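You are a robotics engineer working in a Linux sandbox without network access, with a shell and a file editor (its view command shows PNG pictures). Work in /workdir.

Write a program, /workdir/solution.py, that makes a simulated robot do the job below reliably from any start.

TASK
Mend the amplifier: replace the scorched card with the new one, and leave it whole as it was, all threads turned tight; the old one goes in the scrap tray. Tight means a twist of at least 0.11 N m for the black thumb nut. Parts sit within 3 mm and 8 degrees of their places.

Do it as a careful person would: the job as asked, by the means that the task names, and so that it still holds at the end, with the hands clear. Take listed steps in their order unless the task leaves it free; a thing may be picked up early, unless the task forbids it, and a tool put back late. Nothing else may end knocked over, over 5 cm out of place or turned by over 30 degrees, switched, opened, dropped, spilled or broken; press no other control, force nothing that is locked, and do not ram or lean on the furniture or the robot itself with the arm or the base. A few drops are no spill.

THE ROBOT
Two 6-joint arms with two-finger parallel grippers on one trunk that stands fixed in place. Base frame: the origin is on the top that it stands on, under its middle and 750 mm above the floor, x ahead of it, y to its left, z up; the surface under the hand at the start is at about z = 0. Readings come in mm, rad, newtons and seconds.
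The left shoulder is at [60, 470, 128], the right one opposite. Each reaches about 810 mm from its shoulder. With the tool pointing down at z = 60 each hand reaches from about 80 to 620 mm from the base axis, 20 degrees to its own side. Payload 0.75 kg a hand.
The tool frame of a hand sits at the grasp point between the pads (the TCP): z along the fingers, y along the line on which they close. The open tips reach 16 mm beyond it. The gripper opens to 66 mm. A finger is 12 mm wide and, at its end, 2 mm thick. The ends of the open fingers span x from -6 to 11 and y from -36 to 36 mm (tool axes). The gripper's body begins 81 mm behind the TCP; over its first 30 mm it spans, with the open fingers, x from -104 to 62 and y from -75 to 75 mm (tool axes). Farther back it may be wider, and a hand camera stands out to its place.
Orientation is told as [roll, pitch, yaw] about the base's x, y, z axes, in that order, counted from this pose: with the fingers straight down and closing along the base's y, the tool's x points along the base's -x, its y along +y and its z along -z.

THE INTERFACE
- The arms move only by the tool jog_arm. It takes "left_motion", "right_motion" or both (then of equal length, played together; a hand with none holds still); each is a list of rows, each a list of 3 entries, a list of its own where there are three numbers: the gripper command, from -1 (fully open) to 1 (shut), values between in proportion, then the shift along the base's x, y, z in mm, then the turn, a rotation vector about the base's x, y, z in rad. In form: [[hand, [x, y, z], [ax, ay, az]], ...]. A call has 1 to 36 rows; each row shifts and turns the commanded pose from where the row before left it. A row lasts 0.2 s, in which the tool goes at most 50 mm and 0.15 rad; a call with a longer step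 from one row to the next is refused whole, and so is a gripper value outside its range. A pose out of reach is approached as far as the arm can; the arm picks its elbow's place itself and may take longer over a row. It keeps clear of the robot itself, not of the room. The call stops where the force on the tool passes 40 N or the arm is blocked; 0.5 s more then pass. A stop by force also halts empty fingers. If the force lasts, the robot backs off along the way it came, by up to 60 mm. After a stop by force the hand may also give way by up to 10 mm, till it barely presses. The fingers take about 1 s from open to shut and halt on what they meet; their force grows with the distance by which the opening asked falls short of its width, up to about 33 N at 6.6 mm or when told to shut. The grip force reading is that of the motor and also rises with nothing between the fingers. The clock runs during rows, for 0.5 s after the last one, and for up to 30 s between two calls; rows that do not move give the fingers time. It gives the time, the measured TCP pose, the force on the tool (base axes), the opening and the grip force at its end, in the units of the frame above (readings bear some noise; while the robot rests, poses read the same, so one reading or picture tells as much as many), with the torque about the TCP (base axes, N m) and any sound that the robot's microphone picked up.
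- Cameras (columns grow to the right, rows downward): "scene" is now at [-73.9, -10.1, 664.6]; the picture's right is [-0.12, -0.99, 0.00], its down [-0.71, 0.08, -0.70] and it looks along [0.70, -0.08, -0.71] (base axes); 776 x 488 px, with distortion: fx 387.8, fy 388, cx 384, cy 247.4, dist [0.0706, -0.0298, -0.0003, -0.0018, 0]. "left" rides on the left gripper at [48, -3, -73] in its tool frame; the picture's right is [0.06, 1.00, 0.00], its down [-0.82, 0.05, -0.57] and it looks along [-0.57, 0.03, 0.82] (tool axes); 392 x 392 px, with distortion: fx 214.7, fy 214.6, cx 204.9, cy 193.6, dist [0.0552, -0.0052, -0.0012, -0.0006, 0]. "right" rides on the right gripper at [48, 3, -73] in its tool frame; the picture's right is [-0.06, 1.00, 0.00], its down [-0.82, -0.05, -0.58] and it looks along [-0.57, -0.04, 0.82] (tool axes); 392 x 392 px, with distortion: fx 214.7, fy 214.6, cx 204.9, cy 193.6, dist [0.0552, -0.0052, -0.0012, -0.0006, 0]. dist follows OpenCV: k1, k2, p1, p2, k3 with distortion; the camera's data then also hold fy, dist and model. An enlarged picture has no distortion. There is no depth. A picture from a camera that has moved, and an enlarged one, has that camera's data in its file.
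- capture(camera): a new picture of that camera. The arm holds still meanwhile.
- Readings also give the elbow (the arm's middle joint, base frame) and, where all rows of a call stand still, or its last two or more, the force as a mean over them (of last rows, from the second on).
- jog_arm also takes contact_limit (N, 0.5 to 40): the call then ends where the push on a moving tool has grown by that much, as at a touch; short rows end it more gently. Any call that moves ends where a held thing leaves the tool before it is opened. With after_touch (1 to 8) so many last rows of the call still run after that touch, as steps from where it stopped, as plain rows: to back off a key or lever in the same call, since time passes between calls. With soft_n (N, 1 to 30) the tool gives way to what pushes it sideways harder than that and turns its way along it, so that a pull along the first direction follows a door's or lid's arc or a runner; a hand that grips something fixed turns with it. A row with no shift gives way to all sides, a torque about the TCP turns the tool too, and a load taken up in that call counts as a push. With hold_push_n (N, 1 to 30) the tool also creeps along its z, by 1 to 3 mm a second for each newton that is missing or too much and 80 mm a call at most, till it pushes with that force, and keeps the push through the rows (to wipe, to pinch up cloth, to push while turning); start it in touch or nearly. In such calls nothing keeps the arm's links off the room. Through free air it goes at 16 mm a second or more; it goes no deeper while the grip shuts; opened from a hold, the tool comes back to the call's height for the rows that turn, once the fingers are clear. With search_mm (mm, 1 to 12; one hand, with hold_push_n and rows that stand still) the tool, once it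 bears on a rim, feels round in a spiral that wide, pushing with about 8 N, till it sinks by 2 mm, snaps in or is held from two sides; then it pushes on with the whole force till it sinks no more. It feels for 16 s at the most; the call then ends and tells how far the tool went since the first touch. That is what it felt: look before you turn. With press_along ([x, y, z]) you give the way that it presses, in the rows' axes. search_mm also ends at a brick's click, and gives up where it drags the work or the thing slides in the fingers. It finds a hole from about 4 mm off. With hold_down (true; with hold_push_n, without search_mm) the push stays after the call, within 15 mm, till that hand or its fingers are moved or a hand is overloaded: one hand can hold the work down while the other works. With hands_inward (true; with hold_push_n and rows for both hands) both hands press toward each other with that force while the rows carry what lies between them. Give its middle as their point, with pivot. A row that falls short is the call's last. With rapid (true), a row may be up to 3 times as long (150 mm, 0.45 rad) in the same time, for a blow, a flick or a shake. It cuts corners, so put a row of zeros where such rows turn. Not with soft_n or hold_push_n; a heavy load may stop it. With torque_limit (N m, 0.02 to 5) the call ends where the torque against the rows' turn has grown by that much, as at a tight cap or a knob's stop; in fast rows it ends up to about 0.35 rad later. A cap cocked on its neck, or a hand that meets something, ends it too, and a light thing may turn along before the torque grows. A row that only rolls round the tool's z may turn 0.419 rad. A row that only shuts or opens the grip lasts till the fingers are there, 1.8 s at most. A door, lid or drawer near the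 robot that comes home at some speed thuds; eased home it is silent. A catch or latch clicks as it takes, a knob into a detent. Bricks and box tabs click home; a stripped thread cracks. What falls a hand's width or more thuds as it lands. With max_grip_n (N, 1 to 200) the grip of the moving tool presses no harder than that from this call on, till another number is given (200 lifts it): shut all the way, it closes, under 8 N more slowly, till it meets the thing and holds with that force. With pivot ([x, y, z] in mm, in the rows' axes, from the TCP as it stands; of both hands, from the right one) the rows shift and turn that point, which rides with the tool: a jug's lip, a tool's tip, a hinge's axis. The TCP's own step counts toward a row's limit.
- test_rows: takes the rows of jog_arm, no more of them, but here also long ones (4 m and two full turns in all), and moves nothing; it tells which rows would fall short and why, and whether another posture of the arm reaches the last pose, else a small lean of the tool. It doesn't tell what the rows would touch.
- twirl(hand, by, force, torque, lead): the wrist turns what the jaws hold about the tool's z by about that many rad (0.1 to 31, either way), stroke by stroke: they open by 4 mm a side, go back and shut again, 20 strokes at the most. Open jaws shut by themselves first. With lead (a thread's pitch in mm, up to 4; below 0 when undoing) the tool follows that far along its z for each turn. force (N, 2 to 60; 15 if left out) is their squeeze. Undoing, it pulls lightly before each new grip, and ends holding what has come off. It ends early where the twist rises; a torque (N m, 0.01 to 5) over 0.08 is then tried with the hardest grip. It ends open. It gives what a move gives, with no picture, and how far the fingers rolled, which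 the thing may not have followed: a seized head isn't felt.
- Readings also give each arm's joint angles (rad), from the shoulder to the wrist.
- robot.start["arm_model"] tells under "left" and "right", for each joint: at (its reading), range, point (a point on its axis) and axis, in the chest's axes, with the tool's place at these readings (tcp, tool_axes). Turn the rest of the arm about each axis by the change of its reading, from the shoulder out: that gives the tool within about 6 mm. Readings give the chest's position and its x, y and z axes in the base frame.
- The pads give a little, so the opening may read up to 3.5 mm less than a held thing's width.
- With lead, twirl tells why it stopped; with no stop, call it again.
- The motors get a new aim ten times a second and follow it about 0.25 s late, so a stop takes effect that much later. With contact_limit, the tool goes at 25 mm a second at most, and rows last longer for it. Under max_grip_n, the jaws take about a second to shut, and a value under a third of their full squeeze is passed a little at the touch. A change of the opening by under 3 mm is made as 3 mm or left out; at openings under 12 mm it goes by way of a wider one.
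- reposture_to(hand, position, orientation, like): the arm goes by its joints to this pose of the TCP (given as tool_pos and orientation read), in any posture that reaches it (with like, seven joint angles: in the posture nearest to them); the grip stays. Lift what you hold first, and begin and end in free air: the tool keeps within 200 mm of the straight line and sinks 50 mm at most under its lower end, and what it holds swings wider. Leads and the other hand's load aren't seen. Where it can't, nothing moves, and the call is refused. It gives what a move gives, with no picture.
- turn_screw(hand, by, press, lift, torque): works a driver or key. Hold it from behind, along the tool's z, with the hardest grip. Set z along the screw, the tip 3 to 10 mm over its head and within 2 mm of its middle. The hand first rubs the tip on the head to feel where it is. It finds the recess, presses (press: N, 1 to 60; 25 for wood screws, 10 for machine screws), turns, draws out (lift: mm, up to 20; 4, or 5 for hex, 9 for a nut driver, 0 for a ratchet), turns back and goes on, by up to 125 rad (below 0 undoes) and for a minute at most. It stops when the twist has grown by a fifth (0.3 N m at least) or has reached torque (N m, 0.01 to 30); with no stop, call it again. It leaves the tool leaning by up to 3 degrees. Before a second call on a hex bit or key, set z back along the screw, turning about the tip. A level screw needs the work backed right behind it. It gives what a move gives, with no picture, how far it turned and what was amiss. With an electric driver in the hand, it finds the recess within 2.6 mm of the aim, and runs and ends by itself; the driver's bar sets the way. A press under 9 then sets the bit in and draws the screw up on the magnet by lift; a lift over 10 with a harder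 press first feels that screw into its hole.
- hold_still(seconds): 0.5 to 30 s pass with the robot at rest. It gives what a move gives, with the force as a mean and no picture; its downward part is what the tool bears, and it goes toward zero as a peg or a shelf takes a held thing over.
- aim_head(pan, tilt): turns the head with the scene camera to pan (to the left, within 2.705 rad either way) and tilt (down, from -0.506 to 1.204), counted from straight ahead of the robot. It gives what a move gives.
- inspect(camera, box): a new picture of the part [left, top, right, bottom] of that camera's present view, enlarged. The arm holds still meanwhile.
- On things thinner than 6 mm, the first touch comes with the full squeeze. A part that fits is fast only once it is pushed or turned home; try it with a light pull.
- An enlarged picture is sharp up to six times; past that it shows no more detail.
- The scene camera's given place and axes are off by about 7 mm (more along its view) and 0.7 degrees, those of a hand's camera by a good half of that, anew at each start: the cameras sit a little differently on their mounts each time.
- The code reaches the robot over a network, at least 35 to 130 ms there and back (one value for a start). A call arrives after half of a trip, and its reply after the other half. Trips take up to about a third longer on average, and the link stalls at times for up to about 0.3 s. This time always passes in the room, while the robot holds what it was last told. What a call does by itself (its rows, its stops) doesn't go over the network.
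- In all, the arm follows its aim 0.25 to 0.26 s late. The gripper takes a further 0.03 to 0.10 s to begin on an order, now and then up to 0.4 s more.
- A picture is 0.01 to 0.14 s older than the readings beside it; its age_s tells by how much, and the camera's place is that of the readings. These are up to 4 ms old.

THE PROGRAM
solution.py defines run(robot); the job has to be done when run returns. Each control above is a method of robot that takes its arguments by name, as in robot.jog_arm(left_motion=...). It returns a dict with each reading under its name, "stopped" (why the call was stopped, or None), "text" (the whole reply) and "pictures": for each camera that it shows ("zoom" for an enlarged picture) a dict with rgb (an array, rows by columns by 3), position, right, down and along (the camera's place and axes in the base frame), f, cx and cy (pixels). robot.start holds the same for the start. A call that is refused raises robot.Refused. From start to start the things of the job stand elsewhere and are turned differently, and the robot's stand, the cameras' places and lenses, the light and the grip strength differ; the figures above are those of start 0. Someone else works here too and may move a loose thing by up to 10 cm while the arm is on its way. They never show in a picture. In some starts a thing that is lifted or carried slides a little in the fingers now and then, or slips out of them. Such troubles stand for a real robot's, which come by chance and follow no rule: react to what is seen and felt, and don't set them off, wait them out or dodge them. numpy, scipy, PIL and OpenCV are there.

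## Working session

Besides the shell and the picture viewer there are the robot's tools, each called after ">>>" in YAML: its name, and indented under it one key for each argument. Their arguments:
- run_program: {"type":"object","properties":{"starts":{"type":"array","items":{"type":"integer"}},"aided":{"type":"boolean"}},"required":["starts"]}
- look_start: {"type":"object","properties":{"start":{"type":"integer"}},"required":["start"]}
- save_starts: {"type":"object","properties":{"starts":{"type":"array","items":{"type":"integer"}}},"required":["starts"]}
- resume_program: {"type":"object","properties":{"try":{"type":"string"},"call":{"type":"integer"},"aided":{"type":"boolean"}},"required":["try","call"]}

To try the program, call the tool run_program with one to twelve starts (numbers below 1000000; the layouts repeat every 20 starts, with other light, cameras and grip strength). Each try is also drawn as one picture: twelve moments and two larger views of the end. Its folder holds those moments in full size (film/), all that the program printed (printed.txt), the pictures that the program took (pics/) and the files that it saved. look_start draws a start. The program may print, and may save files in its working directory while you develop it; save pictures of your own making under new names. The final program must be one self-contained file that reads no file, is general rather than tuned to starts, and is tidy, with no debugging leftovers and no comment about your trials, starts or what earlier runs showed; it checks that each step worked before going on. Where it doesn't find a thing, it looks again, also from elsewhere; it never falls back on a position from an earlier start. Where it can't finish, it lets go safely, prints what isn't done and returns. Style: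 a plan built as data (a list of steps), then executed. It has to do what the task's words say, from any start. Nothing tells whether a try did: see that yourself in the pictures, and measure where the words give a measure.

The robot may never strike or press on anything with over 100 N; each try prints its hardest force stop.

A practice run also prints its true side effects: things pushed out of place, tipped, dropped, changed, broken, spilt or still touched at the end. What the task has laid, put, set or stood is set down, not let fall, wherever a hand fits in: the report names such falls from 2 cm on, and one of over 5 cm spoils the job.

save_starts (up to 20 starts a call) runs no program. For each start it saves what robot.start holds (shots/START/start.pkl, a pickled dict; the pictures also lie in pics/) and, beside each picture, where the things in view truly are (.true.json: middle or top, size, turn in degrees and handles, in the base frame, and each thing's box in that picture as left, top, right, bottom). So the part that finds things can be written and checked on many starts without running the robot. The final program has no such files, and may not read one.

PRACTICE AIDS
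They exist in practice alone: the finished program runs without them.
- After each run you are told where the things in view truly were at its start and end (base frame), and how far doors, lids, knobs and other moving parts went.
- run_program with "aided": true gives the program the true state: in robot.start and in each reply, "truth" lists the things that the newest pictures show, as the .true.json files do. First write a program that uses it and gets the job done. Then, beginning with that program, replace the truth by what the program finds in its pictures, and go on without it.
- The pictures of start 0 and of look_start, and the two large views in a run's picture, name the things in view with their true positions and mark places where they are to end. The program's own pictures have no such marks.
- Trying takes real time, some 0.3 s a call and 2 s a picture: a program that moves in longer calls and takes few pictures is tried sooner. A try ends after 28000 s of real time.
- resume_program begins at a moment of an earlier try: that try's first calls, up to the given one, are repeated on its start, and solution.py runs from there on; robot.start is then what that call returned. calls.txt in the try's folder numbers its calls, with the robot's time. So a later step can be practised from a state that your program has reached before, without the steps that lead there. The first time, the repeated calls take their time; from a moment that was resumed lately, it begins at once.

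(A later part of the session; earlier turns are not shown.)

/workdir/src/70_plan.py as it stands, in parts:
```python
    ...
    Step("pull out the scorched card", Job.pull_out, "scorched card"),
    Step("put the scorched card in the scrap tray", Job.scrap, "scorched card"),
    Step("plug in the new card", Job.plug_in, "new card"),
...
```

>>> run_program:
  starts: [40,41,43,45,46,49,52,55]
  aided: true

```text
start 40: the program ran to its end; ended at 792 s after 351 calls; force stops 3, the hardest at 43 N; side effects: none; picture: runs/027_start40/film.png
truly, at the start (base frame, mm): amplifier lid middle [340.0, 20.0, 76.0], turned -90.0 degrees; new card middle [509.0, 78.0, 9.0], turned 171.0 degrees; black thumb nut middle [289.0, 101.0, 73.0], turned -90.0 degrees; black thumb nut middle [391.0, 101.0, 73.0], turned -90.0 degrees; black thumb nut middle [289.0, -61.0, 73.0], turned -90.0 degrees; black thumb nut middle [391.0, -61.0, 73.0], turned -90.0 degrees; scrap top [390.0, -250.0, 9.0], turned -90.0 degrees; bench amplifier middle [335.0, 20.0, 40.0], turned -90.0 degrees; scrap tray middle [390.0, -250.0, 16.0], turned -90.0 degrees; repair tray middle [330.0, 20.0, 7.0], turned -90.0 degrees; amplifier leaflet middle [596.0, -189.0, 133.0], turned -93.0 degrees; team t-shirt middle [602.0, 262.0, 44.0], its own corners (two of the hem, then the upper outer ends) [[509.0, 255.0, 3.0], [612.0, 281.0, 2.0], [521.0, 138.0, 12.0], [534.0, 322.0, 1.0]], the middle of its top edge [711.0, 231.0, 4.0], 12% lying open
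truly, at the end (base frame, mm): yellow retainer bar middle [259.0, -173.0, 11.0], turned -75.0 degrees; amplifier lid middle [96.0, 188.0, 13.0], turned -90.0 degrees; new card middle [360.0, -10.0, 28.0], turned -93.0 degrees; black thumb nut middle [222.0, 47.0, 12.0], turned -29.0 degrees; black thumb nut middle [221.0, 107.0, 12.0], turned -39.0 degrees; black thumb nut middle [226.0, -7.0, 12.0], turned -140.0 degrees; black thumb nut middle [223.0, -72.0, 12.0], turned -143.0 degrees; scorched card middle [400.0, -249.0, 18.0], turned -90.0 degrees; scrap top [391.0, -250.0, 9.0], turned -91.0 degrees; scrap tray middle [391.0, -250.0, 16.0], turned -91.0 degrees; team t-shirt middle [602.0, 262.0, 44.0], its own corners (two of the hem, then the upper outer ends) [[509.0, 255.0, 3.0], [612.0, 281.0, 2.0], [521.0, 138.0, 12.0], [534.0, 322.0, 1.0]], the middle of its top edge [711.0, 231.0, 4.0], 12% lying open
GAVE UP at plug in the new card

start 41: the program ran to its end; ended at 774 s after 319 calls; force stops 0; side effects: none; picture: runs/027_start41/film.png
truly, at the start (base frame, mm): amplifier lid middle [340.0, 70.0, 76.0], turned -90.0 degrees; new card middle [322.0, 261.0, 14.0], turned 135.0 degrees; black thumb nut middle [289.0, 151.0, 73.0], turned -90.0 degrees; black thumb nut middle [391.0, 151.0, 73.0], turned -90.0 degrees; black thumb nut middle [289.0, -11.0, 73.0], turned -90.0 degrees; black thumb nut middle [391.0, -11.0, 73.0], turned -90.0 degrees; scrap top [390.0, -200.0, 9.0], turned -90.0 degrees; bench amplifier middle [335.0, 70.0, 40.0], turned -90.0 degrees; scrap tray middle [390.0, -200.0, 16.0], turned -90.0 degrees; repair tray middle [330.0, 70.0, 7.0], turned -90.0 degrees; amplifier leaflet middle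 [604.0, -194.0, 133.0], turned -90.0 degrees; team t-shirt middle [602.0, 312.0, 44.0], its own corners (two of the hem, then the upper outer ends) [[509.0, 305.0, 3.0], [612.0, 331.0, 2.0], [521.0, 188.0, 12.0], [534.0, 372.0, 1.0]], the middle of its top edge [711.0, 281.0, 4.0], 12% lying open
truly, at the end (base frame, mm): yellow retainer bar middle [280.0, -119.0, 11.0], turned -90.0 degrees; amplifier lid middle [102.0, 242.0, 13.0], turned -91.0 degrees; new card middle [262.0, 180.0, 14.0], turned 32.0 degrees; black thumb nut middle [223.0, 100.0, 12.0], turned -27.0 degrees; black thumb nut middle [222.0, 159.0, 12.0], turned -34.0 degrees; black thumb nut middle [224.0, 41.0, 12.0], turned -163.0 degrees; black thumb nut middle [304.0, -271.0, 16.0], turned 115.0 degrees; scorched card middle [395.0, -199.0, 18.0], turned -89.0 degrees; scrap top [390.0, -200.0, 9.0], turned -90.0 degrees; scrap tray middle [390.0, -200.0, 16.0], turned -90.0 degrees; team t-shirt middle [602.0, 312.0, 44.0], its own corners (two of the hem, then the upper outer ends) [[509.0, 305.0, 3.0], [612.0, 331.0, 2.0], [521.0, 188.0, 12.0], [534.0, 372.0, 1.0]], the middle of its top edge [711.0, 281.0, 4.0], 12% lying open; bench amplifier middle [334.0, 69.0, 40.0], turned -90.0 degrees; repair tray middle [330.0, 70.0, 7.0], turned -90.0 degrees
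GAVE UP at plug in the new card

start 43: the program ran to its end; ended at 971 s after 491 calls; force stops 1, the hardest at 44 N; side effects: none; picture: runs/027_start43/film.png
truly, at the start (base frame, mm): amplifier lid middle [340.0, 20.0, 76.0], turned -90.0 degrees; new card middle [430.0, 255.0, 14.0], turned 4.0 degrees; black thumb nut middle [289.0, 101.0, 73.0], turned -90.0 degrees; black thumb nut middle [391.0, 101.0, 73.0], turned -90.0 degrees; black thumb nut middle [289.0, -61.0, 73.0], turned -90.0 degrees; black thumb nut middle [391.0, -61.0, 73.0], turned -90.0 degrees; scrap top [390.0, -250.0, 9.0], turned -90.0 degrees; bench amplifier middle [335.0, 20.0, 40.0], turned -90.0 degrees; scrap tray middle [390.0, -250.0, 16.0], turned -90.0 degrees; repair tray middle [330.0, 20.0, 7.0], turned -90.0 degrees; amplifier leaflet middle [605.0, -137.0, 133.0], turned -86.0 degrees; team t-shirt middle [602.0, 262.0, 44.0], its own corners (two of the hem, then the upper outer ends) [[509.0, 255.0, 3.0], [612.0, 281.0, 2.0], [521.0, 138.0, 12.0], [534.0, 322.0, 1.0]], the middle of its top edge [711.0, 231.0, 4.0], 12% lying open
truly, at the end (base frame, mm): yellow retainer bar middle [332.0, -19.0, 57.0], turned -92.0 degrees; amplifier lid middle [334.0, 7.0, 76.0], turned -92.0 degrees; new card middle [332.0, -20.0, 31.0], turned -92.0 degrees; black thumb nut middle [226.0, 48.0, 12.0], turned -19.0 degrees; black thumb nut middle [225.0, 110.0, 12.0], turned -31.0 degrees; black thumb nut middle [223.0, -10.0, 12.0], turned -149.0 degrees; black thumb nut middle [225.0, -70.0, 12.0], turned -159.0 degrees; scorched card middle [373.0, -4.0, 21.0], turned -95.0 degrees; scrap top [390.0, -250.0, 9.0], turned -90.0 degrees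; bench amplifier middle [327.0, 9.0, 40.0], turned -92.0 degrees; repair tray middle [330.0, 20.0, 7.0], turned -90.0 degrees; scrap tray middle [390.0, -250.0, 16.0], turned -90.0 degrees; amplifier leaflet middle [605.0, -137.0, 133.0], turned -86.0 degrees; team t-shirt middle [602.0, 262.0, 44.0], its own corners (two of the hem, then the upper outer ends) [[509.0, 255.0, 3.0], [612.0, 281.0, 2.0], [521.0, 138.0, 12.0], [534.0, 322.0, 1.0]], the middle of its top edge [711.0, 231.0, 4.0], 12% lying open
skipped 14

start 45: the program ran to its end; ended at 782 s after 399 calls; force stops 0; side effects: none; picture: runs/027_start45/film.png
truly, at the start (base frame, mm): amplifier lid middle [340.0, 20.0, 76.0], turned -90.0 degrees; new card middle [315.0, 237.0, 14.0], turned -171.0 degrees; black thumb nut middle [289.0, 101.0, 73.0], turned -90.0 degrees; black thumb nut middle [391.0, 101.0, 73.0], turned -90.0 degrees; black thumb nut middle [289.0, -61.0, 73.0], turned -90.0 degrees; black thumb nut middle [391.0, -61.0, 73.0], turned -90.0 degrees; scrap top [390.0, -250.0, 9.0], turned -90.0 degrees; bench amplifier middle [335.0, 20.0, 40.0], turned -90.0 degrees; repair tray middle [330.0, 20.0, 7.0], turned -90.0 degrees; scrap tray middle [390.0, -250.0, 16.0], turned -90.0 degrees; amplifier leaflet middle [597.0, -117.0, 133.0], turned -86.0 degrees; team t-shirt middle [602.0, 262.0, 44.0], its own corners (two of the hem, then the upper outer ends) [[509.0, 255.0, 3.0], [612.0, 281.0, 2.0], [521.0, 138.0, 12.0], [534.0, 322.0, 1.0]], the middle of its top edge [711.0, 231.0, 4.0], 12% lying open
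truly, at the end (base frame, mm): yellow retainer bar middle [340.0, -8.0, 57.0], turned -90.0 degrees; amplifier lid middle [340.0, 21.0, 76.0], turned -90.0 degrees; new card middle [340.0, -8.0, 31.0], turned -90.0 degrees; black thumb nut middle [222.0, 50.0, 12.0], turned -36.0 degrees; black thumb nut middle [224.0, 109.0, 12.0], turned -29.0 degrees; black thumb nut middle [217.0, -25.0, 12.0], turned -156.0 degrees; black thumb nut middle [221.0, -71.0, 12.0], turned -133.0 degrees; scorched card middle [397.0, -248.0, 18.0], turned -89.0 degrees; scrap top [390.0, -250.0, 9.0], turned -90.0 degrees; bench amplifier middle [334.0, 20.0, 40.0], turned -90.0 degrees; repair tray middle [330.0, 20.0, 7.0], turned -90.0 degrees; amplifier leaflet middle [597.0, -117.0, 133.0], turned -86.0 degrees; scrap tray middle [390.0, -250.0, 16.0], turned -90.0 degrees; team t-shirt middle [602.0, 262.0, 44.0], its own corners (two of the hem, then the upper outer ends) [[509.0, 255.0, 3.0], [612.0, 281.0, 2.0], [521.0, 138.0, 12.0], [534.0, 322.0, 1.0]], the middle of its top edge [711.0, 231.0, 4.0], 12% lying open

start 46: the program ran to its end; ended at 1217 s after 404 calls; force stops 0; side effects: none; picture: runs/027_start46/film.png
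truly, at the start (base frame, mm): amplifier lid middle [340.0, 20.0, 76.0], turned -90.0 degrees; new card middle [295.0, 247.0, 14.0], turned 7.0 degrees; black thumb nut middle [289.0, 101.0, 73.0], turned -90.0 degrees; black thumb nut middle [391.0, 101.0, 73.0], turned -90.0 degrees; black thumb nut middle [289.0, -61.0, 73.0], turned -90.0 degrees; black thumb nut middle [391.0, -61.0, 73.0], turned -90.0 degrees; scrap top [390.0, -250.0, 9.0], turned -90.0 degrees; bench amplifier middle [335.0, 20.0, 40.0], turned -90.0 degrees; repair tray middle [330.0, 20.0, 7.0], turned -90.0 degrees; scrap tray middle [390.0, -250.0, 16.0], turned -90.0 degrees; amplifier leaflet middle [602.0, -153.0, 133.0], turned -88.0 degrees; team t-shirt middle [602.0, 262.0, 44.0], its own corners (two of the hem, then the upper outer ends) [[509.0, 255.0, 3.0], [612.0, 281.0, 2.0], [521.0, 138.0, 12.0], [534.0, 322.0, 1.0]], the middle of its top edge [711.0, 231.0, 4.0], 12% lying open
truly, at the end (base frame, mm): yellow retainer bar middle [279.0, -172.0, 11.0], turned -91.0 degrees; amplifier lid middle [100.0, 191.0, 13.0], turned -88.0 degrees; new card middle [137.0, 30.0, 9.0], turned -73.0 degrees; black thumb nut middle [237.0, 84.0, 12.0], turned 9.0 degrees; black thumb nut middle [224.0, 110.0, 12.0], turned -36.0 degrees; black thumb nut middle [225.0, -10.0, 12.0], turned -156.0 degrees; black thumb nut middle [224.0, -71.0, 12.0], turned -135.0 degrees; scorched card middle [341.0, -4.0, 36.0], turned -91.0 degrees; scrap top [390.0, -250.0, 9.0], turned -90.0 degrees; scrap tray middle [390.0, -250.0, 16.0], turned -90.0 degrees
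skipped 14
GAVE UP at plug in the new card

start 49: the program crashed; ended at 1877 s after 479 calls; force stops 4, the hardest at 43 N; side effects: ps card is still touched; picture: runs/027_start49/film.png
truly, at the start (base frame, mm): amplifier lid middle [340.0, -30.0, 76.0], turned -90.0 degrees; new card middle [342.0, 197.0, 14.0], turned -153.0 degrees; black thumb nut middle [289.0, 51.0, 73.0], turned -90.0 degrees; black thumb nut middle [391.0, 51.0, 73.0], turned -90.0 degrees; black thumb nut middle [289.0, -111.0, 73.0], turned -90.0 degrees; black thumb nut middle [391.0, -111.0, 73.0], turned -90.0 degrees; scrap top [390.0, -300.0, 9.0], turned -90.0 degrees; bench amplifier middle [334.0, -30.0, 40.0], turned -90.0 degrees; repair tray middle [330.0, -30.0, 7.0], turned -90.0 degrees; scrap tray middle [390.0, -300.0, 16.0], turned -90.0 degrees; amplifier leaflet middle [616.0, -171.0, 133.0], turned -90.0 degrees; team t-shirt middle [602.0, 212.0, 44.0], its own corners (two of the hem, then the upper outer ends) [[509.0, 205.0, 3.0], [612.0, 231.0, 2.0], [521.0, 88.0, 12.0], [534.0, 272.0, 1.0]], the middle of its top edge [711.0, 181.0, 4.0], 12% lying open
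truly, at the end (base frame, mm): yellow retainer bar middle [280.0, -223.0, 11.0], turned -89.0 degrees; amplifier lid middle [102.0, -201.0, 13.0], turned -88.0 degrees; new card middle [255.0, -348.0, 24.0], turned -88.0 degrees; black thumb nut middle [223.0, -1.0, 12.0], turned -20.0 degrees; black thumb nut middle [223.0, 58.0, 12.0], turned -37.0 degrees; black thumb nut middle [223.0, -58.0, 12.0], turned -132.0 degrees; black thumb nut middle [226.0, -119.0, 12.0], turned -121.0 degrees; scorched card middle [342.0, -59.0, 31.0], turned -90.0 degrees; scrap top [390.0, -300.0, 9.0], turned -90.0 degrees; scrap tray middle [390.0, -300.0, 16.0], turned -90.0 degrees; repair tray middle [330.0, -30.0, 7.0], turned -90.0 degrees; bench amplifier middle [334.0, -31.0, 40.0], turned -90.0 degrees
skipped 14
GAVE UP at plug in the new card
Traceback (most recent call last):
  File "solution.py", line 1771, in run
    print('GAVE UP'); builtins.print('GAVE UP at',step.words); job.give_up(); return
                                                               ~~~~~~~~~~~^^
  File "solution.py", line 1629, in give_up
    self.set_down(part, self.amp @ frame((-70, arm.sign * 310, 5)))
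    ~~~~~~~~~~~~~^^^^^^^^^^^^^^^^^^^^^^^^^^^^^^^^^^^^^^^^^^^^^^^^^^
  File "solution.py", line 1296, in set_down
    arm.move(shifted(goal, -Z * depth), 4, free=False)
    ~~~~~~~~^^^^^^^^^^^^^^^^^^^^^^^^^^^^^^^^^^^^^^^^^^
  File "solution.py", line 1731, in g
    r=f(self,*a,**k); fn(self,r,*a,**k); return r
  File "solution.py", line 816, in move
    self.glide(rows + self.rows(self.command))
    ~~~~~~~~~~^^^^^^^^^^^^^^^^^^^^^^^^^^^^^^^^
  File "solution.py", line 1812, in _glide2
    _glide(self,rows)
    ~~~~~~^^^^^^^^^^^
  File "solution.py", line 767, in glide
    raise Trouble(stopped)
<run_path>.Trouble: stopped in row 4 (right hand): the force on the tool passed its limit at 40 N (the readings are from after the stop); the commanded pose is now the measured one

start 52: the program ran to its end; ended at 1500 s after 433 calls; force stops 2, the hardest at 95 N; side effects: none; picture: runs/027_start52/film.png
truly, at the start (base frame, mm): amplifier lid middle [340.0, 20.0, 76.0], turned -90.0 degrees; new card middle [398.0, 153.0, 14.0], turned 157.0 degrees; black thumb nut middle [289.0, 101.0, 73.0], turned -90.0 degrees; black thumb nut middle [391.0, 101.0, 73.0], turned -90.0 degrees; black thumb nut middle [289.0, -61.0, 73.0], turned -90.0 degrees; black thumb nut middle [391.0, -61.0, 73.0], turned -90.0 degrees; scrap top [390.0, -250.0, 9.0], turned -90.0 degrees; bench amplifier middle [335.0, 20.0, 40.0], turned -90.0 degrees; repair tray middle [330.0, 20.0, 7.0], turned -90.0 degrees; scrap tray middle [390.0, -250.0, 16.0], turned -90.0 degrees; amplifier leaflet middle [590.0, -245.0, 133.0], turned -88.0 degrees; team t-shirt middle [602.0, 262.0, 44.0], its own corners (two of the hem, then the upper outer ends) [[509.0,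 255.0, 3.0], [612.0, 281.0, 2.0], [521.0, 138.0, 12.0], [534.0, 322.0, 1.0]], the middle of its top edge [711.0, 231.0, 4.0], 12% lying open
truly, at the end (base frame, mm): yellow retainer bar middle [278.0, -168.0, 11.0], turned -91.0 degrees; amplifier lid middle [105.0, 191.0, 13.0], turned -93.0 degrees; new card middle [133.0, 67.0, 9.0], turned -115.0 degrees; black thumb nut middle [231.0, 55.0, 12.0], turned -46.0 degrees; black thumb nut middle [228.0, 109.0, 12.0], turned -43.0 degrees; black thumb nut middle [222.0, -11.0, 12.0], turned -139.0 degrees; black thumb nut middle [225.0, -71.0, 12.0], turned -136.0 degrees; scorched card middle [338.0, -7.0, 35.0], turned -91.0 degrees; scrap top [390.0, -250.0, 9.0], turned -90.0 degrees; scrap tray middle [390.0, -250.0, 16.0], turned -90.0 degrees; team t-shirt middle [602.0, 262.0, 44.0], its own corners (two of the hem, then the upper outer ends) [[509.0, 255.0, 3.0], [612.0, 281.0, 2.0], [521.0, 138.0, 12.0], [534.0, 322.0, 1.0]], the middle of its top edge [711.0, 231.0, 4.0], 12% lying open
skipped 14
GAVE UP at plug in the new card

start 55: the program ran to its end; ended at 2221 s after 491 calls; force stops 0; side effects: ps burnt was dropped, not set down; picture: runs/027_start55/film.png
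truly, at the start (base frame, mm): amplifier lid middle [340.0, 20.0, 76.0], turned -90.0 degrees; new card middle [436.0, 83.0, 14.0], turned 107.0 degrees; black thumb nut middle [289.0, 101.0, 73.0], turned -90.0 degrees; black thumb nut middle [391.0, 101.0, 73.0], turned -90.0 degrees; black thumb nut middle [289.0, -61.0, 73.0], turned -90.0 degrees; black thumb nut middle [391.0, -61.0, 73.0], turned -90.0 degrees; scrap top [390.0, -250.0, 9.0], turned -90.0 degrees; scrap tray middle [390.0, -250.0, 16.0], turned -90.0 degrees; bench amplifier middle [335.0, 20.0, 40.0], turned -90.0 degrees; repair tray middle [330.0, 20.0, 7.0], turned -90.0 degrees; amplifier leaflet middle [602.0, -135.0, 133.0], turned -92.0 degrees; team t-shirt middle [602.0, 262.0, 44.0], its own corners (two of the hem, then the upper outer ends) [[509.0, 255.0, 3.0], [612.0, 281.0, 2.0], [521.0, 138.0, 12.0], [534.0, 322.0, 1.0]], the middle of its top edge [711.0, 231.0, 4.0], 12% lying open
truly, at the end (base frame, mm): yellow retainer bar middle [279.0, -167.0, 11.0], turned -90.0 degrees; amplifier lid middle [100.0, 190.0, 13.0], turned -91.0 degrees; new card middle [288.0, 220.0, 14.0], turned 91.0 degrees; black thumb nut middle [222.0, 48.0, 12.0], turned -23.0 degrees; black thumb nut middle [225.0, 110.0, 12.0], turned -33.0 degrees; black thumb nut middle [223.0, -9.0, 12.0], turned -146.0 degrees; black thumb nut middle [221.0, -69.0, 12.0], turned -135.0 degrees; scorched card middle [369.0, 1.0, 23.0], turned -52.0 degrees; scrap top [390.0, -250.0, 9.0], turned -90.0 degrees; scrap tray middle [390.0, -250.0, 16.0], turned -90.0 degrees; team t-shirt middle [602.0, 262.0, 44.0], its own corners (two of the hem, then the upper outer ends) [[509.0, 255.0, 3.0], [612.0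, 281.0, 2.0], [521.0, 138.0, 12.0], [534.0, 322.0, 1.0]], the middle of its top edge [711.0, 231.0, 4.0], 12% lying open
skipped 14
GAVE UP at plug in the new card
```

```bash
cd /workdir; for s in 40 41 43 45 46 49 52 55; do echo "--- $s"; grep -E "DROP|LANDED|Trouble|GAVE|SKIP|STOPPED.*force" runs/027_start$s/out.txt | grep -v "forced drop" | sed 's/Trouble while trying to //; s/  */ /g; s/put the scorched card in the scrap tray/scrap/; s/plug in the new card/plug/; s/stopped in row//' | cut -c1-105; done
```

```text
--- 40
125 DROP lid row 3 of 15
LANDED [283. 55. 83.] y-90 t5
205 DROP scorched card row 10 of 20
LANDED [ 309. -221. 14.] y-64 t90
285 DROP new card row 12 of 14
LANDED [352. -2. 28.] y-89 t115
307 STOPPED  5 (left hand): the force on the tool passed its limit a
plug:  5 (left hand): the force on the tool passed its limit at 43 N (the readings are from after the sto
324 STOPPED  6 (left hand): the force on the tool passed its limit a
plug:  6 (left hand): the force on the tool passed its limit at 42 N (the readings are from after the sto
341 STOPPED  4 (left hand): the force on the tool passed its limit a
plug:  4 (left hand): the force on the tool passed its limit at 40 N (the readings are from after the sto
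GAVE UP
--- 41
166 DROP scorched card row 17 of 22
LANDED [ 367. -325. 14.] y143 t90
plug:  5 (left hand): the held thing left the tool; the commanded pose is now the measured one
254 DROP new card row 3 of 14
LANDED [124. 13. 9.] y175 t90
plug: there is no room for the lying card
plug:  12 (left hand): the held thing left the tool; the commanded pose is now the measured one
GAVE UP
--- 43
128 DROP lid row 7 of 14
LANDED [135. 164. 18.] y-90 t5
put the lid aside: there is no room for the lid
213 DROP scorched card row 2 of 4
LANDED [375. -4. 21.] y-90 t90
243 STOPPED  2 (right hand): the force on the tool passed its limit 
scrap:  2 (right hand): the force on the tool passed its limit at 44 N (the readings are from after the s
scrap: the fallen card isn't in the hand
scrap: the fallen card isn't seen where it should be
scrap: the fallen card isn't seen where it should be
SKIPPED 14
322 DROP lying card row 9 of 13
LANDED [304. 105. 72.] y-5 t86
420 DROP bar row 2 of 8
LANDED [ 287. -178. 11.] y-91 t0
--- 45
175 DROP scorched card row 18 of 20
LANDED [ 238. -451. 9.] y35 t90
239 DROP new card row 8 of 14
LANDED [212. 17. 16.] y-133 t68
357 DROP lid row 13 of 15
LANDED [342. 21. 87.] y-90 t0
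--- 46
123 DROP lid row 3 of 15
LANDED [290. 51. 83.] y-90 t5
197 DROP scorched card row 1 of 3
LANDED [342. -3. 40.] y-89 t0
scrap: the fallen card isn't seen where it should be
scrap: the fallen card isn't seen where it should be
scrap: the fallen card isn't seen where it should be
scrap: the fallen card isn't in the hand
SKIPPED 14
325 DROP new card row 6 of 14
LANDED [138. 33. 9.] y-75 t90
plug: the lying card isn't in the hand
plug: the lying card isn't in the hand
plug: the lying card isn't in the hand
GAVE UP
--- 49
123 DROP lid row 1 of 15
LANDED [337. -34. 87.] y-91 t0
189 DROP scorched card row 2 of 4
LANDED [341. -60. 38.] y-90 t7
scrap: the fallen card isn't seen where it should be
scrap: the fallen card isn't seen where it should be
scrap: the fallen card isn't seen where it should be
scrap: the fallen card isn't in the hand
SKIPPED 14
379 DROP new card row 8 of 12
LANDED [178. 31. 15.] y-156 t91
441 STOPPED  2 (right hand): the force on the tool passed its limit 
plug:  2 (right hand): the force on the tool passed its limit at 40 N (the readings are from after the st
455 STOPPED  4 (right hand): the force on the tool passed its limit 
plug:  4 (right hand): the force on the tool passed its limit at 43 N (the readings are from after the st
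469 STOPPED  5 (right hand): the force on the tool passed its limit 
plug:  5 (right hand): the force on the tool passed its limit at 40 N (the readings are from after the st
GAVE UP
479 STOPPED  4 (right hand): the force on the tool passed its limit 
 print('GAVE UP'); builtins.print('GAVE UP at',step.words); job.give_up(); return
 raise Trouble(stopped)
<run_path>.Trouble:  4 (right hand): the force on the tool passed its limit at 40 N (the readings are fro
--- 52
129 DROP lid row 9 of 16
LANDED [113. 183. 13.] y-91 t0
put the lid aside: there is no room for the lid
204 DROP scorched card row 2 of 4
LANDED [338. -7. 35.] y-91 t9
scrap: the fallen card isn't seen where it should be
scrap: the fallen card isn't seen where it should be
284 STOPPED  8 (right hand): the force on the tool passed its limit 
scrap:  8 (right hand): the force on the tool passed its limit at 95 N (the readings are from after the s
309 STOPPED  8 (right hand): the force on the tool passed its limit 
scrap:  8 (right hand): the force on the tool passed its limit at 47 N (the readings are from after the s
SKIPPED 14
346 DROP new card row 7 of 14
LANDED [134. 70. 9.] y-114 t90
plug: the lying card isn't in the hand
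plug: the lying card isn't in the hand
plug: the lying card isn't in the hand
GAVE UP
--- 55
164 DROP scorched card row 8 of 21
LANDED [369. 1. 23.] y-51 t63
scrap: the fallen card is nowhere to be seen
scrap: the fallen card isn't seen where it should be
scrap: the fallen card isn't seen where it should be
SKIPPED 14
382 DROP lying card row 15 of 23
LANDED [445. 0. 14.] y9 t90
plug: the lying card isn't in the hand
plug: the lying card isn't in the hand
plug: the lying card isn't in the hand
GAVE UP
```

```bash
cd /workdir && wc -l src/* && cat src/00_head* src/10_geometry* src/40_arm*
```

```text
   12 src/00_head.py
   84 src/10_geometry.py
  255 src/20_vision.py
  141 src/30_shapes.py
   76 src/35_finding.py
  342 src/40_arm.py
  103 src/50_parts.py
  617 src/60_job.py
   52 src/70_plan.py
 1682 total
"""Replaces the scorched card of the bench amplifier. Units are mm, rad, N and N m."""

import contextlib
import itertools
from dataclasses import dataclass
from functools import cached_property
from typing import NamedTuple

import cv2
import numpy as np
from scipy.spatial.transform import Rotation

# ------------------------------------------------------------------ geometry

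inv = np.linalg.inv
X, Y, Z = np.eye(3)
FINGERS_DOWN = np.diag([-1.0, 1.0, -1.0])


def turn(vector):
    """Rotation matrix of a rotation vector."""
    return cv2.Rodrigues(np.asarray(vector, float))[0]


def turn_of(matrix):
    """Rotation vector of a rotation matrix or pose."""
    return Rotation.from_matrix(matrix[:3, :3]).as_rotvec()


def frame(position=(0, 0, 0), axes=None):
    pose = np.eye(4)
    pose[:3, 3] = position
    if axes is not None:
        pose[:3, :3] = axes
    return pose


def flat(x, y, z, yaw=0.0):
    return frame((x, y, z), turn(Z * yaw))


def shifted(pose, shift):
    return frame(pose[:3, 3] + shift, pose[:3, :3])


def at_height(pose, z):
    return shifted(pose, Z * (z - pose[2, 3]))


def backed(tool, way):
    """The tool pose drawn back along its fingers."""
    return tool @ frame((0, 0, -way))


def spin(vector):
    return frame(axes=turn(vector))


def carry(pose, points):
    return np.asarray(points, float) @ pose[:3, :3].T + pose[:3, 3]


def yaw_of(pose):
    return np.arctan2(pose[1, 0] - pose[0, 1], pose[0, 0] + pose[1, 1])


def wrap(angle, period=2 * np.pi):
    return (angle + period / 2) % period - period / 2


def norm(vector):
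    return np.linalg.norm(vector, axis=-1)


def pointing_down(position, yaw=0.0, pitch=0.0):
    """Tool pose with the fingers down, turned by yaw and leant about their closing line."""
    return frame(position, turn(Z * yaw) @ turn(Y * pitch) @ FINGERS_DOWN)


def heading(tool):
    """The yaw of pointing_down() that is nearest to a tool pose."""
    return yaw_of(tool[:3, :3] @ FINGERS_DOWN)


def nudged(pose, twist, pivot=(0, 0, 0)):
    """The pose shifted and turned in its own axes, about a point of its own."""
    axes = turn(twist[3:])
    return pose @ frame(twist[:3] + pivot - axes @ pivot, axes)


def difference(pose, other, pivot=(0, 0, 0)):
    """The twist by which nudged() makes the other pose of this one."""
    step = inv(pose) @ other
    return np.r_[carry(step, pivot) - pivot, turn_of(step)]


# ---------------------------------------------------------------------- arms

JOINTS = [0, 1, 3, 4, 5, 6]
WEIGHT = np.array([[0, -15.3, -9.4, 2, 0.6, 0], [0, -5.2, 0, 0, 0, 0]]) * 1e-3
FRICTION = np.array([[4.7, 10.9, 6.5, 2.7, 3, 4.7], [0, 2.7, 0, 0, 0, 0]]) * 1e-3
JITTER = np.array([1.3, 2, 2.2, 1.8, 2.2, 2]) * 1e-3  # by which a joint that moves lands off
STIFFNESS = np.array([240, 190, 190, 50, 45, 30]) * 1e3   # of each joint, in N mm a rad
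WRIST_END = 2.925                                     # the last joint's reach either way
FINE = (0.5, 0.5, 0.8, 0.012, 0.012, 0.012)
FAIR = (0.9, 0.9, 1.1, 0.018, 0.018, 0.025)


class Trouble(Exception):
    """A step has not worked as it should."""


class Link:
    """The robot, its arms, its newest readings and the sounds that it has heard."""

    def __init__(self, robot):
        self.robot, self.readings, self.heard = robot, robot.start, ""
        self.arms = {side: Arm(self, side) for side in ("left", "right")}

    def call(self, control, **arguments):
        reply = getattr(self.robot, control)(**arguments)
        if "time_s" in reply:
            self.readings = reply
            self.heard += str(reply.get("heard") or "")
        return reply

    def view(self, camera, box=None):
        if box is None:
            return View(self.call("capture", camera=camera)["pictures"][camera])
        box = [int(round(edge)) for edge in box]
        return View(self.call("inspect", camera=camera, box=box)["pictures"]["zoom"])


class Chain:
    """Kinematics of one arm. The last joint counts as a roll about the tool's z."""

    def __init__(self, model, chest):
        axes = Rotation.from_matrix(np.array(model["tool_axes"]).T).as_matrix()
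        self.tool = frame(np.array(model["tcp"]) + chest, axes)
        self.signs = np.r_[np.ones(5), np.sign(np.dot(model["axis"][6], axes[:, 2]))]
        self.zero = np.array(model["at"])[JOINTS] * self.signs
        self.points = np.array(model["point"])[JOINTS] + chest
        self.axes = np.array(model["axis"])[JOINTS] * self.signs[:, None]
        self.axes /= norm(self.axes)[:, None]
        self.limits = np.array(model["range"])[JOINTS]

    def forward(self, joints):
        """The tool's pose and its Jacobian."""
        pose, axes, points = np.eye(4), [], []
        for axis, point, angle in zip(self.axes, self.points, joints - self.zero):
            axes.append(pose[:3, :3] @ axis)
            points.append(carry(pose, point))
            step = turn(axis * angle)
            pose = pose @ frame(point - step @ point, step)
        pose = pose @ self.tool
        return pose, np.vstack([np.cross(axes, pose[:3, 3] - np.array(points)).T, np.array(axes).T])

    def inverse(self, goal, joints):
        """The joint angles, near the given ones, that bring the tool to the goal."""
        joints, lever = np.array(joints, float), np.array([1, 1, 1, 200, 200, 200])
        for _ in range(40):
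            pose, jacobian = self.forward(joints)
            miss = np.r_[goal[:3, 3] - pose[:3, 3], turn_of(goal @ inv(pose))] * lever
            if norm(miss) < 0.01:
                break
            jacobian = jacobian * lever[:, None]
            step = np.linalg.solve(jacobian.T @ jacobian + 20 * np.eye(6), jacobian.T @ miss)
            joints += step / max(1, abs(step).max() / 0.4)
        return joints

    def posture(self, goal):
        """The joint angles for a goal, with the elbow up and the wrist not flipped."""
        joints = self.zero.copy()
        for _ in range(2):
            joints[5] += yaw_of(inv(self.forward(joints)[0]) @ goal)
            joints = self.inverse(goal, joints)
        joints[5] = wrap(joints[5])
        return joints

    def slack(self, goal):
        """How far, in rad, the goal keeps the arm from stretched out and the wrist from its ends."""
        joints = self.posture(goal)
        if norm(self.forward(joints)[0][:3, 3] - goal[:3, 3]) > 0.5:
            return -1.0, -1.0
        return min(joints[2] - 0.55, 2.1 - joints[4]), WRIST_END - abs(joints[5])


class Arm:
    """One arm. Poses are true ones: the readings, corrected by what its camera has shown."""

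    def __init__(self, link, side):
        self.link, self.side, self.sign = link, side, 1 if side == "left" else -1
        start = link.robot.start
        self.chain = Chain(start["arm_model"][side], np.array(start["chest position"]))
        self.home = pointing_down((230, self.sign * 450, 190))
        self.lens = View(start["pictures"][side])
        self.mount = inv(self.reading) @ self.lens.pose
        self.twist, self.shift = np.eye(3), np.zeros(3)
        self.command, self.grip, self.busy = self.reading, -1.0, False
        self.weight, self.friction = WEIGHT.copy(), FRICTION.copy()

    def read(self, name):
        return np.array(self.link.readings[f"{self.side}_{name}"])

    @property
    def reading(self):
        axes = Rotation.from_euler("xyz", self.read("orientation")).as_matrix() @ FINGERS_DOWN
        return frame(self.read("tool_pos"), axes)

    @property
    def pose(self):
        return self.as_true(self.reading)

    @property
    def joints(self):
        return self.chain.inverse(self.reading, self.read("joint angles")[JOINTS] * self.chain.signs)

    @property
    def gap(self):
        return float(self.read("finger_gap"))

    def as_true(self, reading):
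        return frame(reading[:3, 3] + self.shift, self.twist @ reading[:3, :3])

    def as_read(self, pose):
        return frame(pose[:3, 3] - self.shift, self.twist.T @ pose[:3, :3])

    def correct(self, pose):
        """Takes note of where the tool truly is."""
        self.twist = pose[:3, :3] @ self.reading[:3, :3].T
        self.shift = pose[:3, 3] - self.reading[:3, 3]

    def lag(self, joints):
        """By how much the arm's weight, and by how much friction, holds each joint back."""
        radius = norm(self.chain.forward(joints)[0][:2, 3] - self.chain.points[0, :2])
        terms = np.array([1, (radius - 400) / 100])
        return terms @ self.weight, np.maximum(terms @ self.friction, 0.001)

    def order(self, joints, way=0):
        """The command that holds the joints there, or brings them there moving that way."""
        sag, band = self.lag(joints)
        return self.chain.forward(joints + sag + way * band)[0]

    def learn(self, before, way):
        """Adapts the lag to how the joints have followed a move through free air."""
        joints = self.joints
        sag, band = self.lag(joints)
        strain = self.chain.inverse(self.command, joints) - joints - sag
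        moved = way * (joints - before) > 0.0015
        way = np.where(moved, way, np.sign(strain))
        excess = np.clip(strain - way * band, -0.008, 0.008) * (moved | (abs(strain) > band))
        self.weight[0] += 0.35 * excess
        self.friction[0] += 0.25 * excess * way

    def rows(self, *commands):
        """Rows that lead through the commands, none longer than a row may be."""
        rows = []
        for command in commands:
            shift, swing = command[:3, 3] - self.command[:3, 3], turn_of(command @ inv(self.command))
            parts = int(max(norm(shift) / 48, norm(swing) / 0.147)) + 1
            rows += [[self.grip, (shift / parts).tolist(), (swing / parts).tolist()]] * parts
            self.command = command
        return rows

    def gripping(self, gap):
        """The row that opens or shuts the fingers."""
        self.grip = float(np.clip(1 - gap / 33, -1, 1))
        return self.rows(self.command)

    def turning_wrist(self, angle):
        """The rows that bring the last joint to an angle, with the others at ease."""
        return self.easing() + self.rolling(angle - self.joints[5])

    def rolling(self, angle, rate=0.418):
        """The rows that turn the last joint alone."""
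        count = int(abs(angle) / rate) + 1
        self.command = self.command @ spin(Z * angle)
        return [[self.grip, [0, 0, 0], (self.command[:3, 2] * angle / count).tolist()]] * count

    def send(self, rows, **options):
        for first in range(0, len(rows), 36):
            reply = self.link.call("jog_arm", **{f"{self.side}_motion": rows[first:first + 36]},
                                   **options)
            if reply["stopped"]:
                for arm in self.link.arms.values():
                    if arm is self or "force" in reply["stopped"]:
                        arm.command = arm.order(arm.joints)
                return reply["stopped"]
        return None

    def glide(self, rows):
        """Sends rows that nothing should stop."""
        stopped = self.send(rows)
        if stopped:
            raise Trouble(stopped)

    def reposture(self, pose):
        """Goes to a pose through free air, and so learns the command anew."""
        joints = self.chain.posture(self.as_read(pose))
        command = self.order(joints)
        angles = Rotation.from_matrix(command[:3, :3] @ FINGERS_DOWN).as_euler("xyz")
        self.link.call("reposture_to", hand=self.side, position=command[:3, 3].tolist(),
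                       orientation=angles.tolist(),
                       like=np.insert(joints * self.chain.signs, 2, 0).tolist())
        self.command = command

    def slack(self, goal):
        return self.chain.slack(self.as_read(goal))

    def check_reach(self, goal):
        if self.slack(goal)[0] < -0.4:
            raise Trouble("a place is out of reach")

    def reachable(self, goal):
        """The goal, leant toward the shoulder and drawn nearer to it as far as need be."""
        out = (goal[:3, 3] - self.chain.points[0]) * [1, 1, 0]
        out /= norm(out)
        for step in range(40):
            pose = frame(goal[:3, 3] - out * 10 * max(step - 8, 0),
                         turn(np.cross(out, Z) * 0.05 * min(step, 8)) @ goal[:3, :3])
            if self.slack(pose)[0] >= 0:
                return pose
        raise Trouble("a place is out of reach")

    def line(self, joints, goal, pace):
        """Rows for a straight line with each joint's friction allowed for, and how it ends."""
        start, end = self.chain.forward(joints)[0], self.as_read(goal)
        shift, swing = end[:3, 3] - start[:3, 3], turn_of(end @ inv(start))
        count = int(max(norm(shift) / pace, norm(swing) / 0.12)) + 1
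        rows = []
        for part in np.arange(1, count + 1) / count:
            ahead = self.chain.inverse(frame(start[:3, 3] + shift * part,
                                             turn(swing * part) @ start[:3, :3]), joints)
            way = np.sign(ahead - joints) * (abs(ahead - joints) * count > 0.003)
            rows += self.rows(self.order(ahead, way))
            joints = ahead
        return rows, joints, way

    def move(self, goal, pace=25.0, free=True):
        """A straight line at about pace mm a row."""
        self.check_reach(goal)
        before = self.joints
        rows, _, way = self.line(before, goal, pace)
        self.glide(rows + self.rows(self.command))
        if free:
            self.learn(before, way)

    def push(self, goal, force):
        """Strains the joints so that the tool, held up at the goal, pushes with a force."""
        joints = self.chain.inverse(self.as_read(goal), self.joints)
        jacobian, force = self.chain.forward(joints)[1], self.twist.T @ force
        way = np.linalg.solve(jacobian, np.r_[force / norm(force), 0, 0, 0])
        command = self.order(joints + jacobian[:3].T @ force / STIFFNESS,
                             np.sign(way) * (abs(way) > 3e-4))
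        self.glide(self.rows(command, command))

    def rub(self, force):
        """Pushes down with a force while the wrist wiggles the tool in a widening spiral."""
        self.push(self.pose, -Z * force)
        joints = self.chain.inverse(self.command, self.joints)
        spiral = [(0.008 + 0.001 * k) * np.array([0, 0, 0, np.cos(k), np.sin(k), np.sin(1.6 * k)])
                  for k in range(19)]
        self.glide(self.rows(*[self.chain.forward(joints + wiggle)[0] for wiggle in spiral],
                             self.command))

    def travel(self, goal, height):
        """Up to a height, across with the wrist turned the way that is open, and down."""
        self.check_reach(goal)
        joints, rows = self.joints, []
        above = self.reachable(at_height(goal, max(height, goal[2, 3])))
        if self.pose[2, 3] < height - 3:
            rows, joints, _ = self.line(joints, self.reachable(at_height(self.pose, height)), 30)
        angle = self.chain.posture(self.as_read(above))[5] - joints[5]
        if abs(angle) > 1.0:
            rows += self.rolling(angle)
            joints = joints + np.eye(6)[5] * angle
        across, joints, way = self.line(joints, above, 42)
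        rows, before = rows + across, self.joints
        if goal[2, 3] < height - 3:
            rows += self.rows(self.command)
            before, (down, _, way) = joints, self.line(joints, goal, 22)
            rows += down
        self.glide(rows + self.rows(self.command))
        self.learn(before, way)

    def settle(self, goal, tolerance=FINE, tries=8):
        """Nudges as few joints as will do until the tool is within tolerance of the goal."""
        end, scale = self.as_read(goal), 1 / np.array(tolerance)
        for attempt in range(tries + 1):
            reading, joints = self.reading, self.joints
            miss = scale * np.r_[end[:3, 3] - reading[:3, 3], turn_of(end @ inv(reading))]
            if miss @ miss < 2 or attempt == tries:
                return miss @ miss
            jacobian, choices = self.chain.forward(joints)[1] * scale[:, None], []
            for used in list(itertools.product((0, 1), repeat=6))[1:]:
                columns = jacobian * used
                step = np.linalg.lstsq(columns, miss, rcond=None)[0] * used
                choices.append((np.sum((miss - columns @ step) ** 2)
                                + np.sum((columns * JITTER) ** 2) / 2, step))
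            step = np.clip(min(choices, key=lambda choice: choice[0])[1], -0.06, 0.06)
            self.glide(self.rows(*[self.order(joints + step, np.sign(step))] * 2))
            self.learn(joints, np.sign(step))

    def easing(self):
        """The row that takes the strain off the joints."""
        return self.rows(self.order(self.joints))

    def jaws(self, gap):
        """Opens or shuts the fingers with the joints at ease."""
        self.send(self.easing() + self.gripping(gap))

    def open_to(self, gap):
        if abs(self.gap - gap) > 3:
            self.jaws(gap)

    def view(self, point=None, radius=None):
        """A picture of the hand's camera, whole or round a point, with the fingers masked."""
        eye = self.pose @ self.mount
        box = None if point is None else self.lens.box_around(carry(inv(eye), point), radius)
        view = self.link.view(self.side, box)
        view.pose = eye
        for side in (-1, 1):
            corners = finger_corners(self.gap, side)
            outline = [*corners, corners[-1] + side * 90 * Y, corners[0] + side * 90 * Y]
            view.hide(carry(inv(self.mount), outline), round(view.focal[0] / 90))
        return view

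    def calibrate(self):
        """Finds the camera's place on the hand from the fingertips; returns whether they show."""
        self.jaws(30)
        view = self.link.view(self.side, (130, 105, 280, 255))
        fit = locate([view], finger_shape(self.gap), inv(self.mount),
                     (4.5, 4.5, 4.5, 0.003, 0.003, 0.003), (0, 0, 10))
        if fit.share > 0.6:
            self.mount = inv(fit.pose)
        return fit.share > 0.6
```

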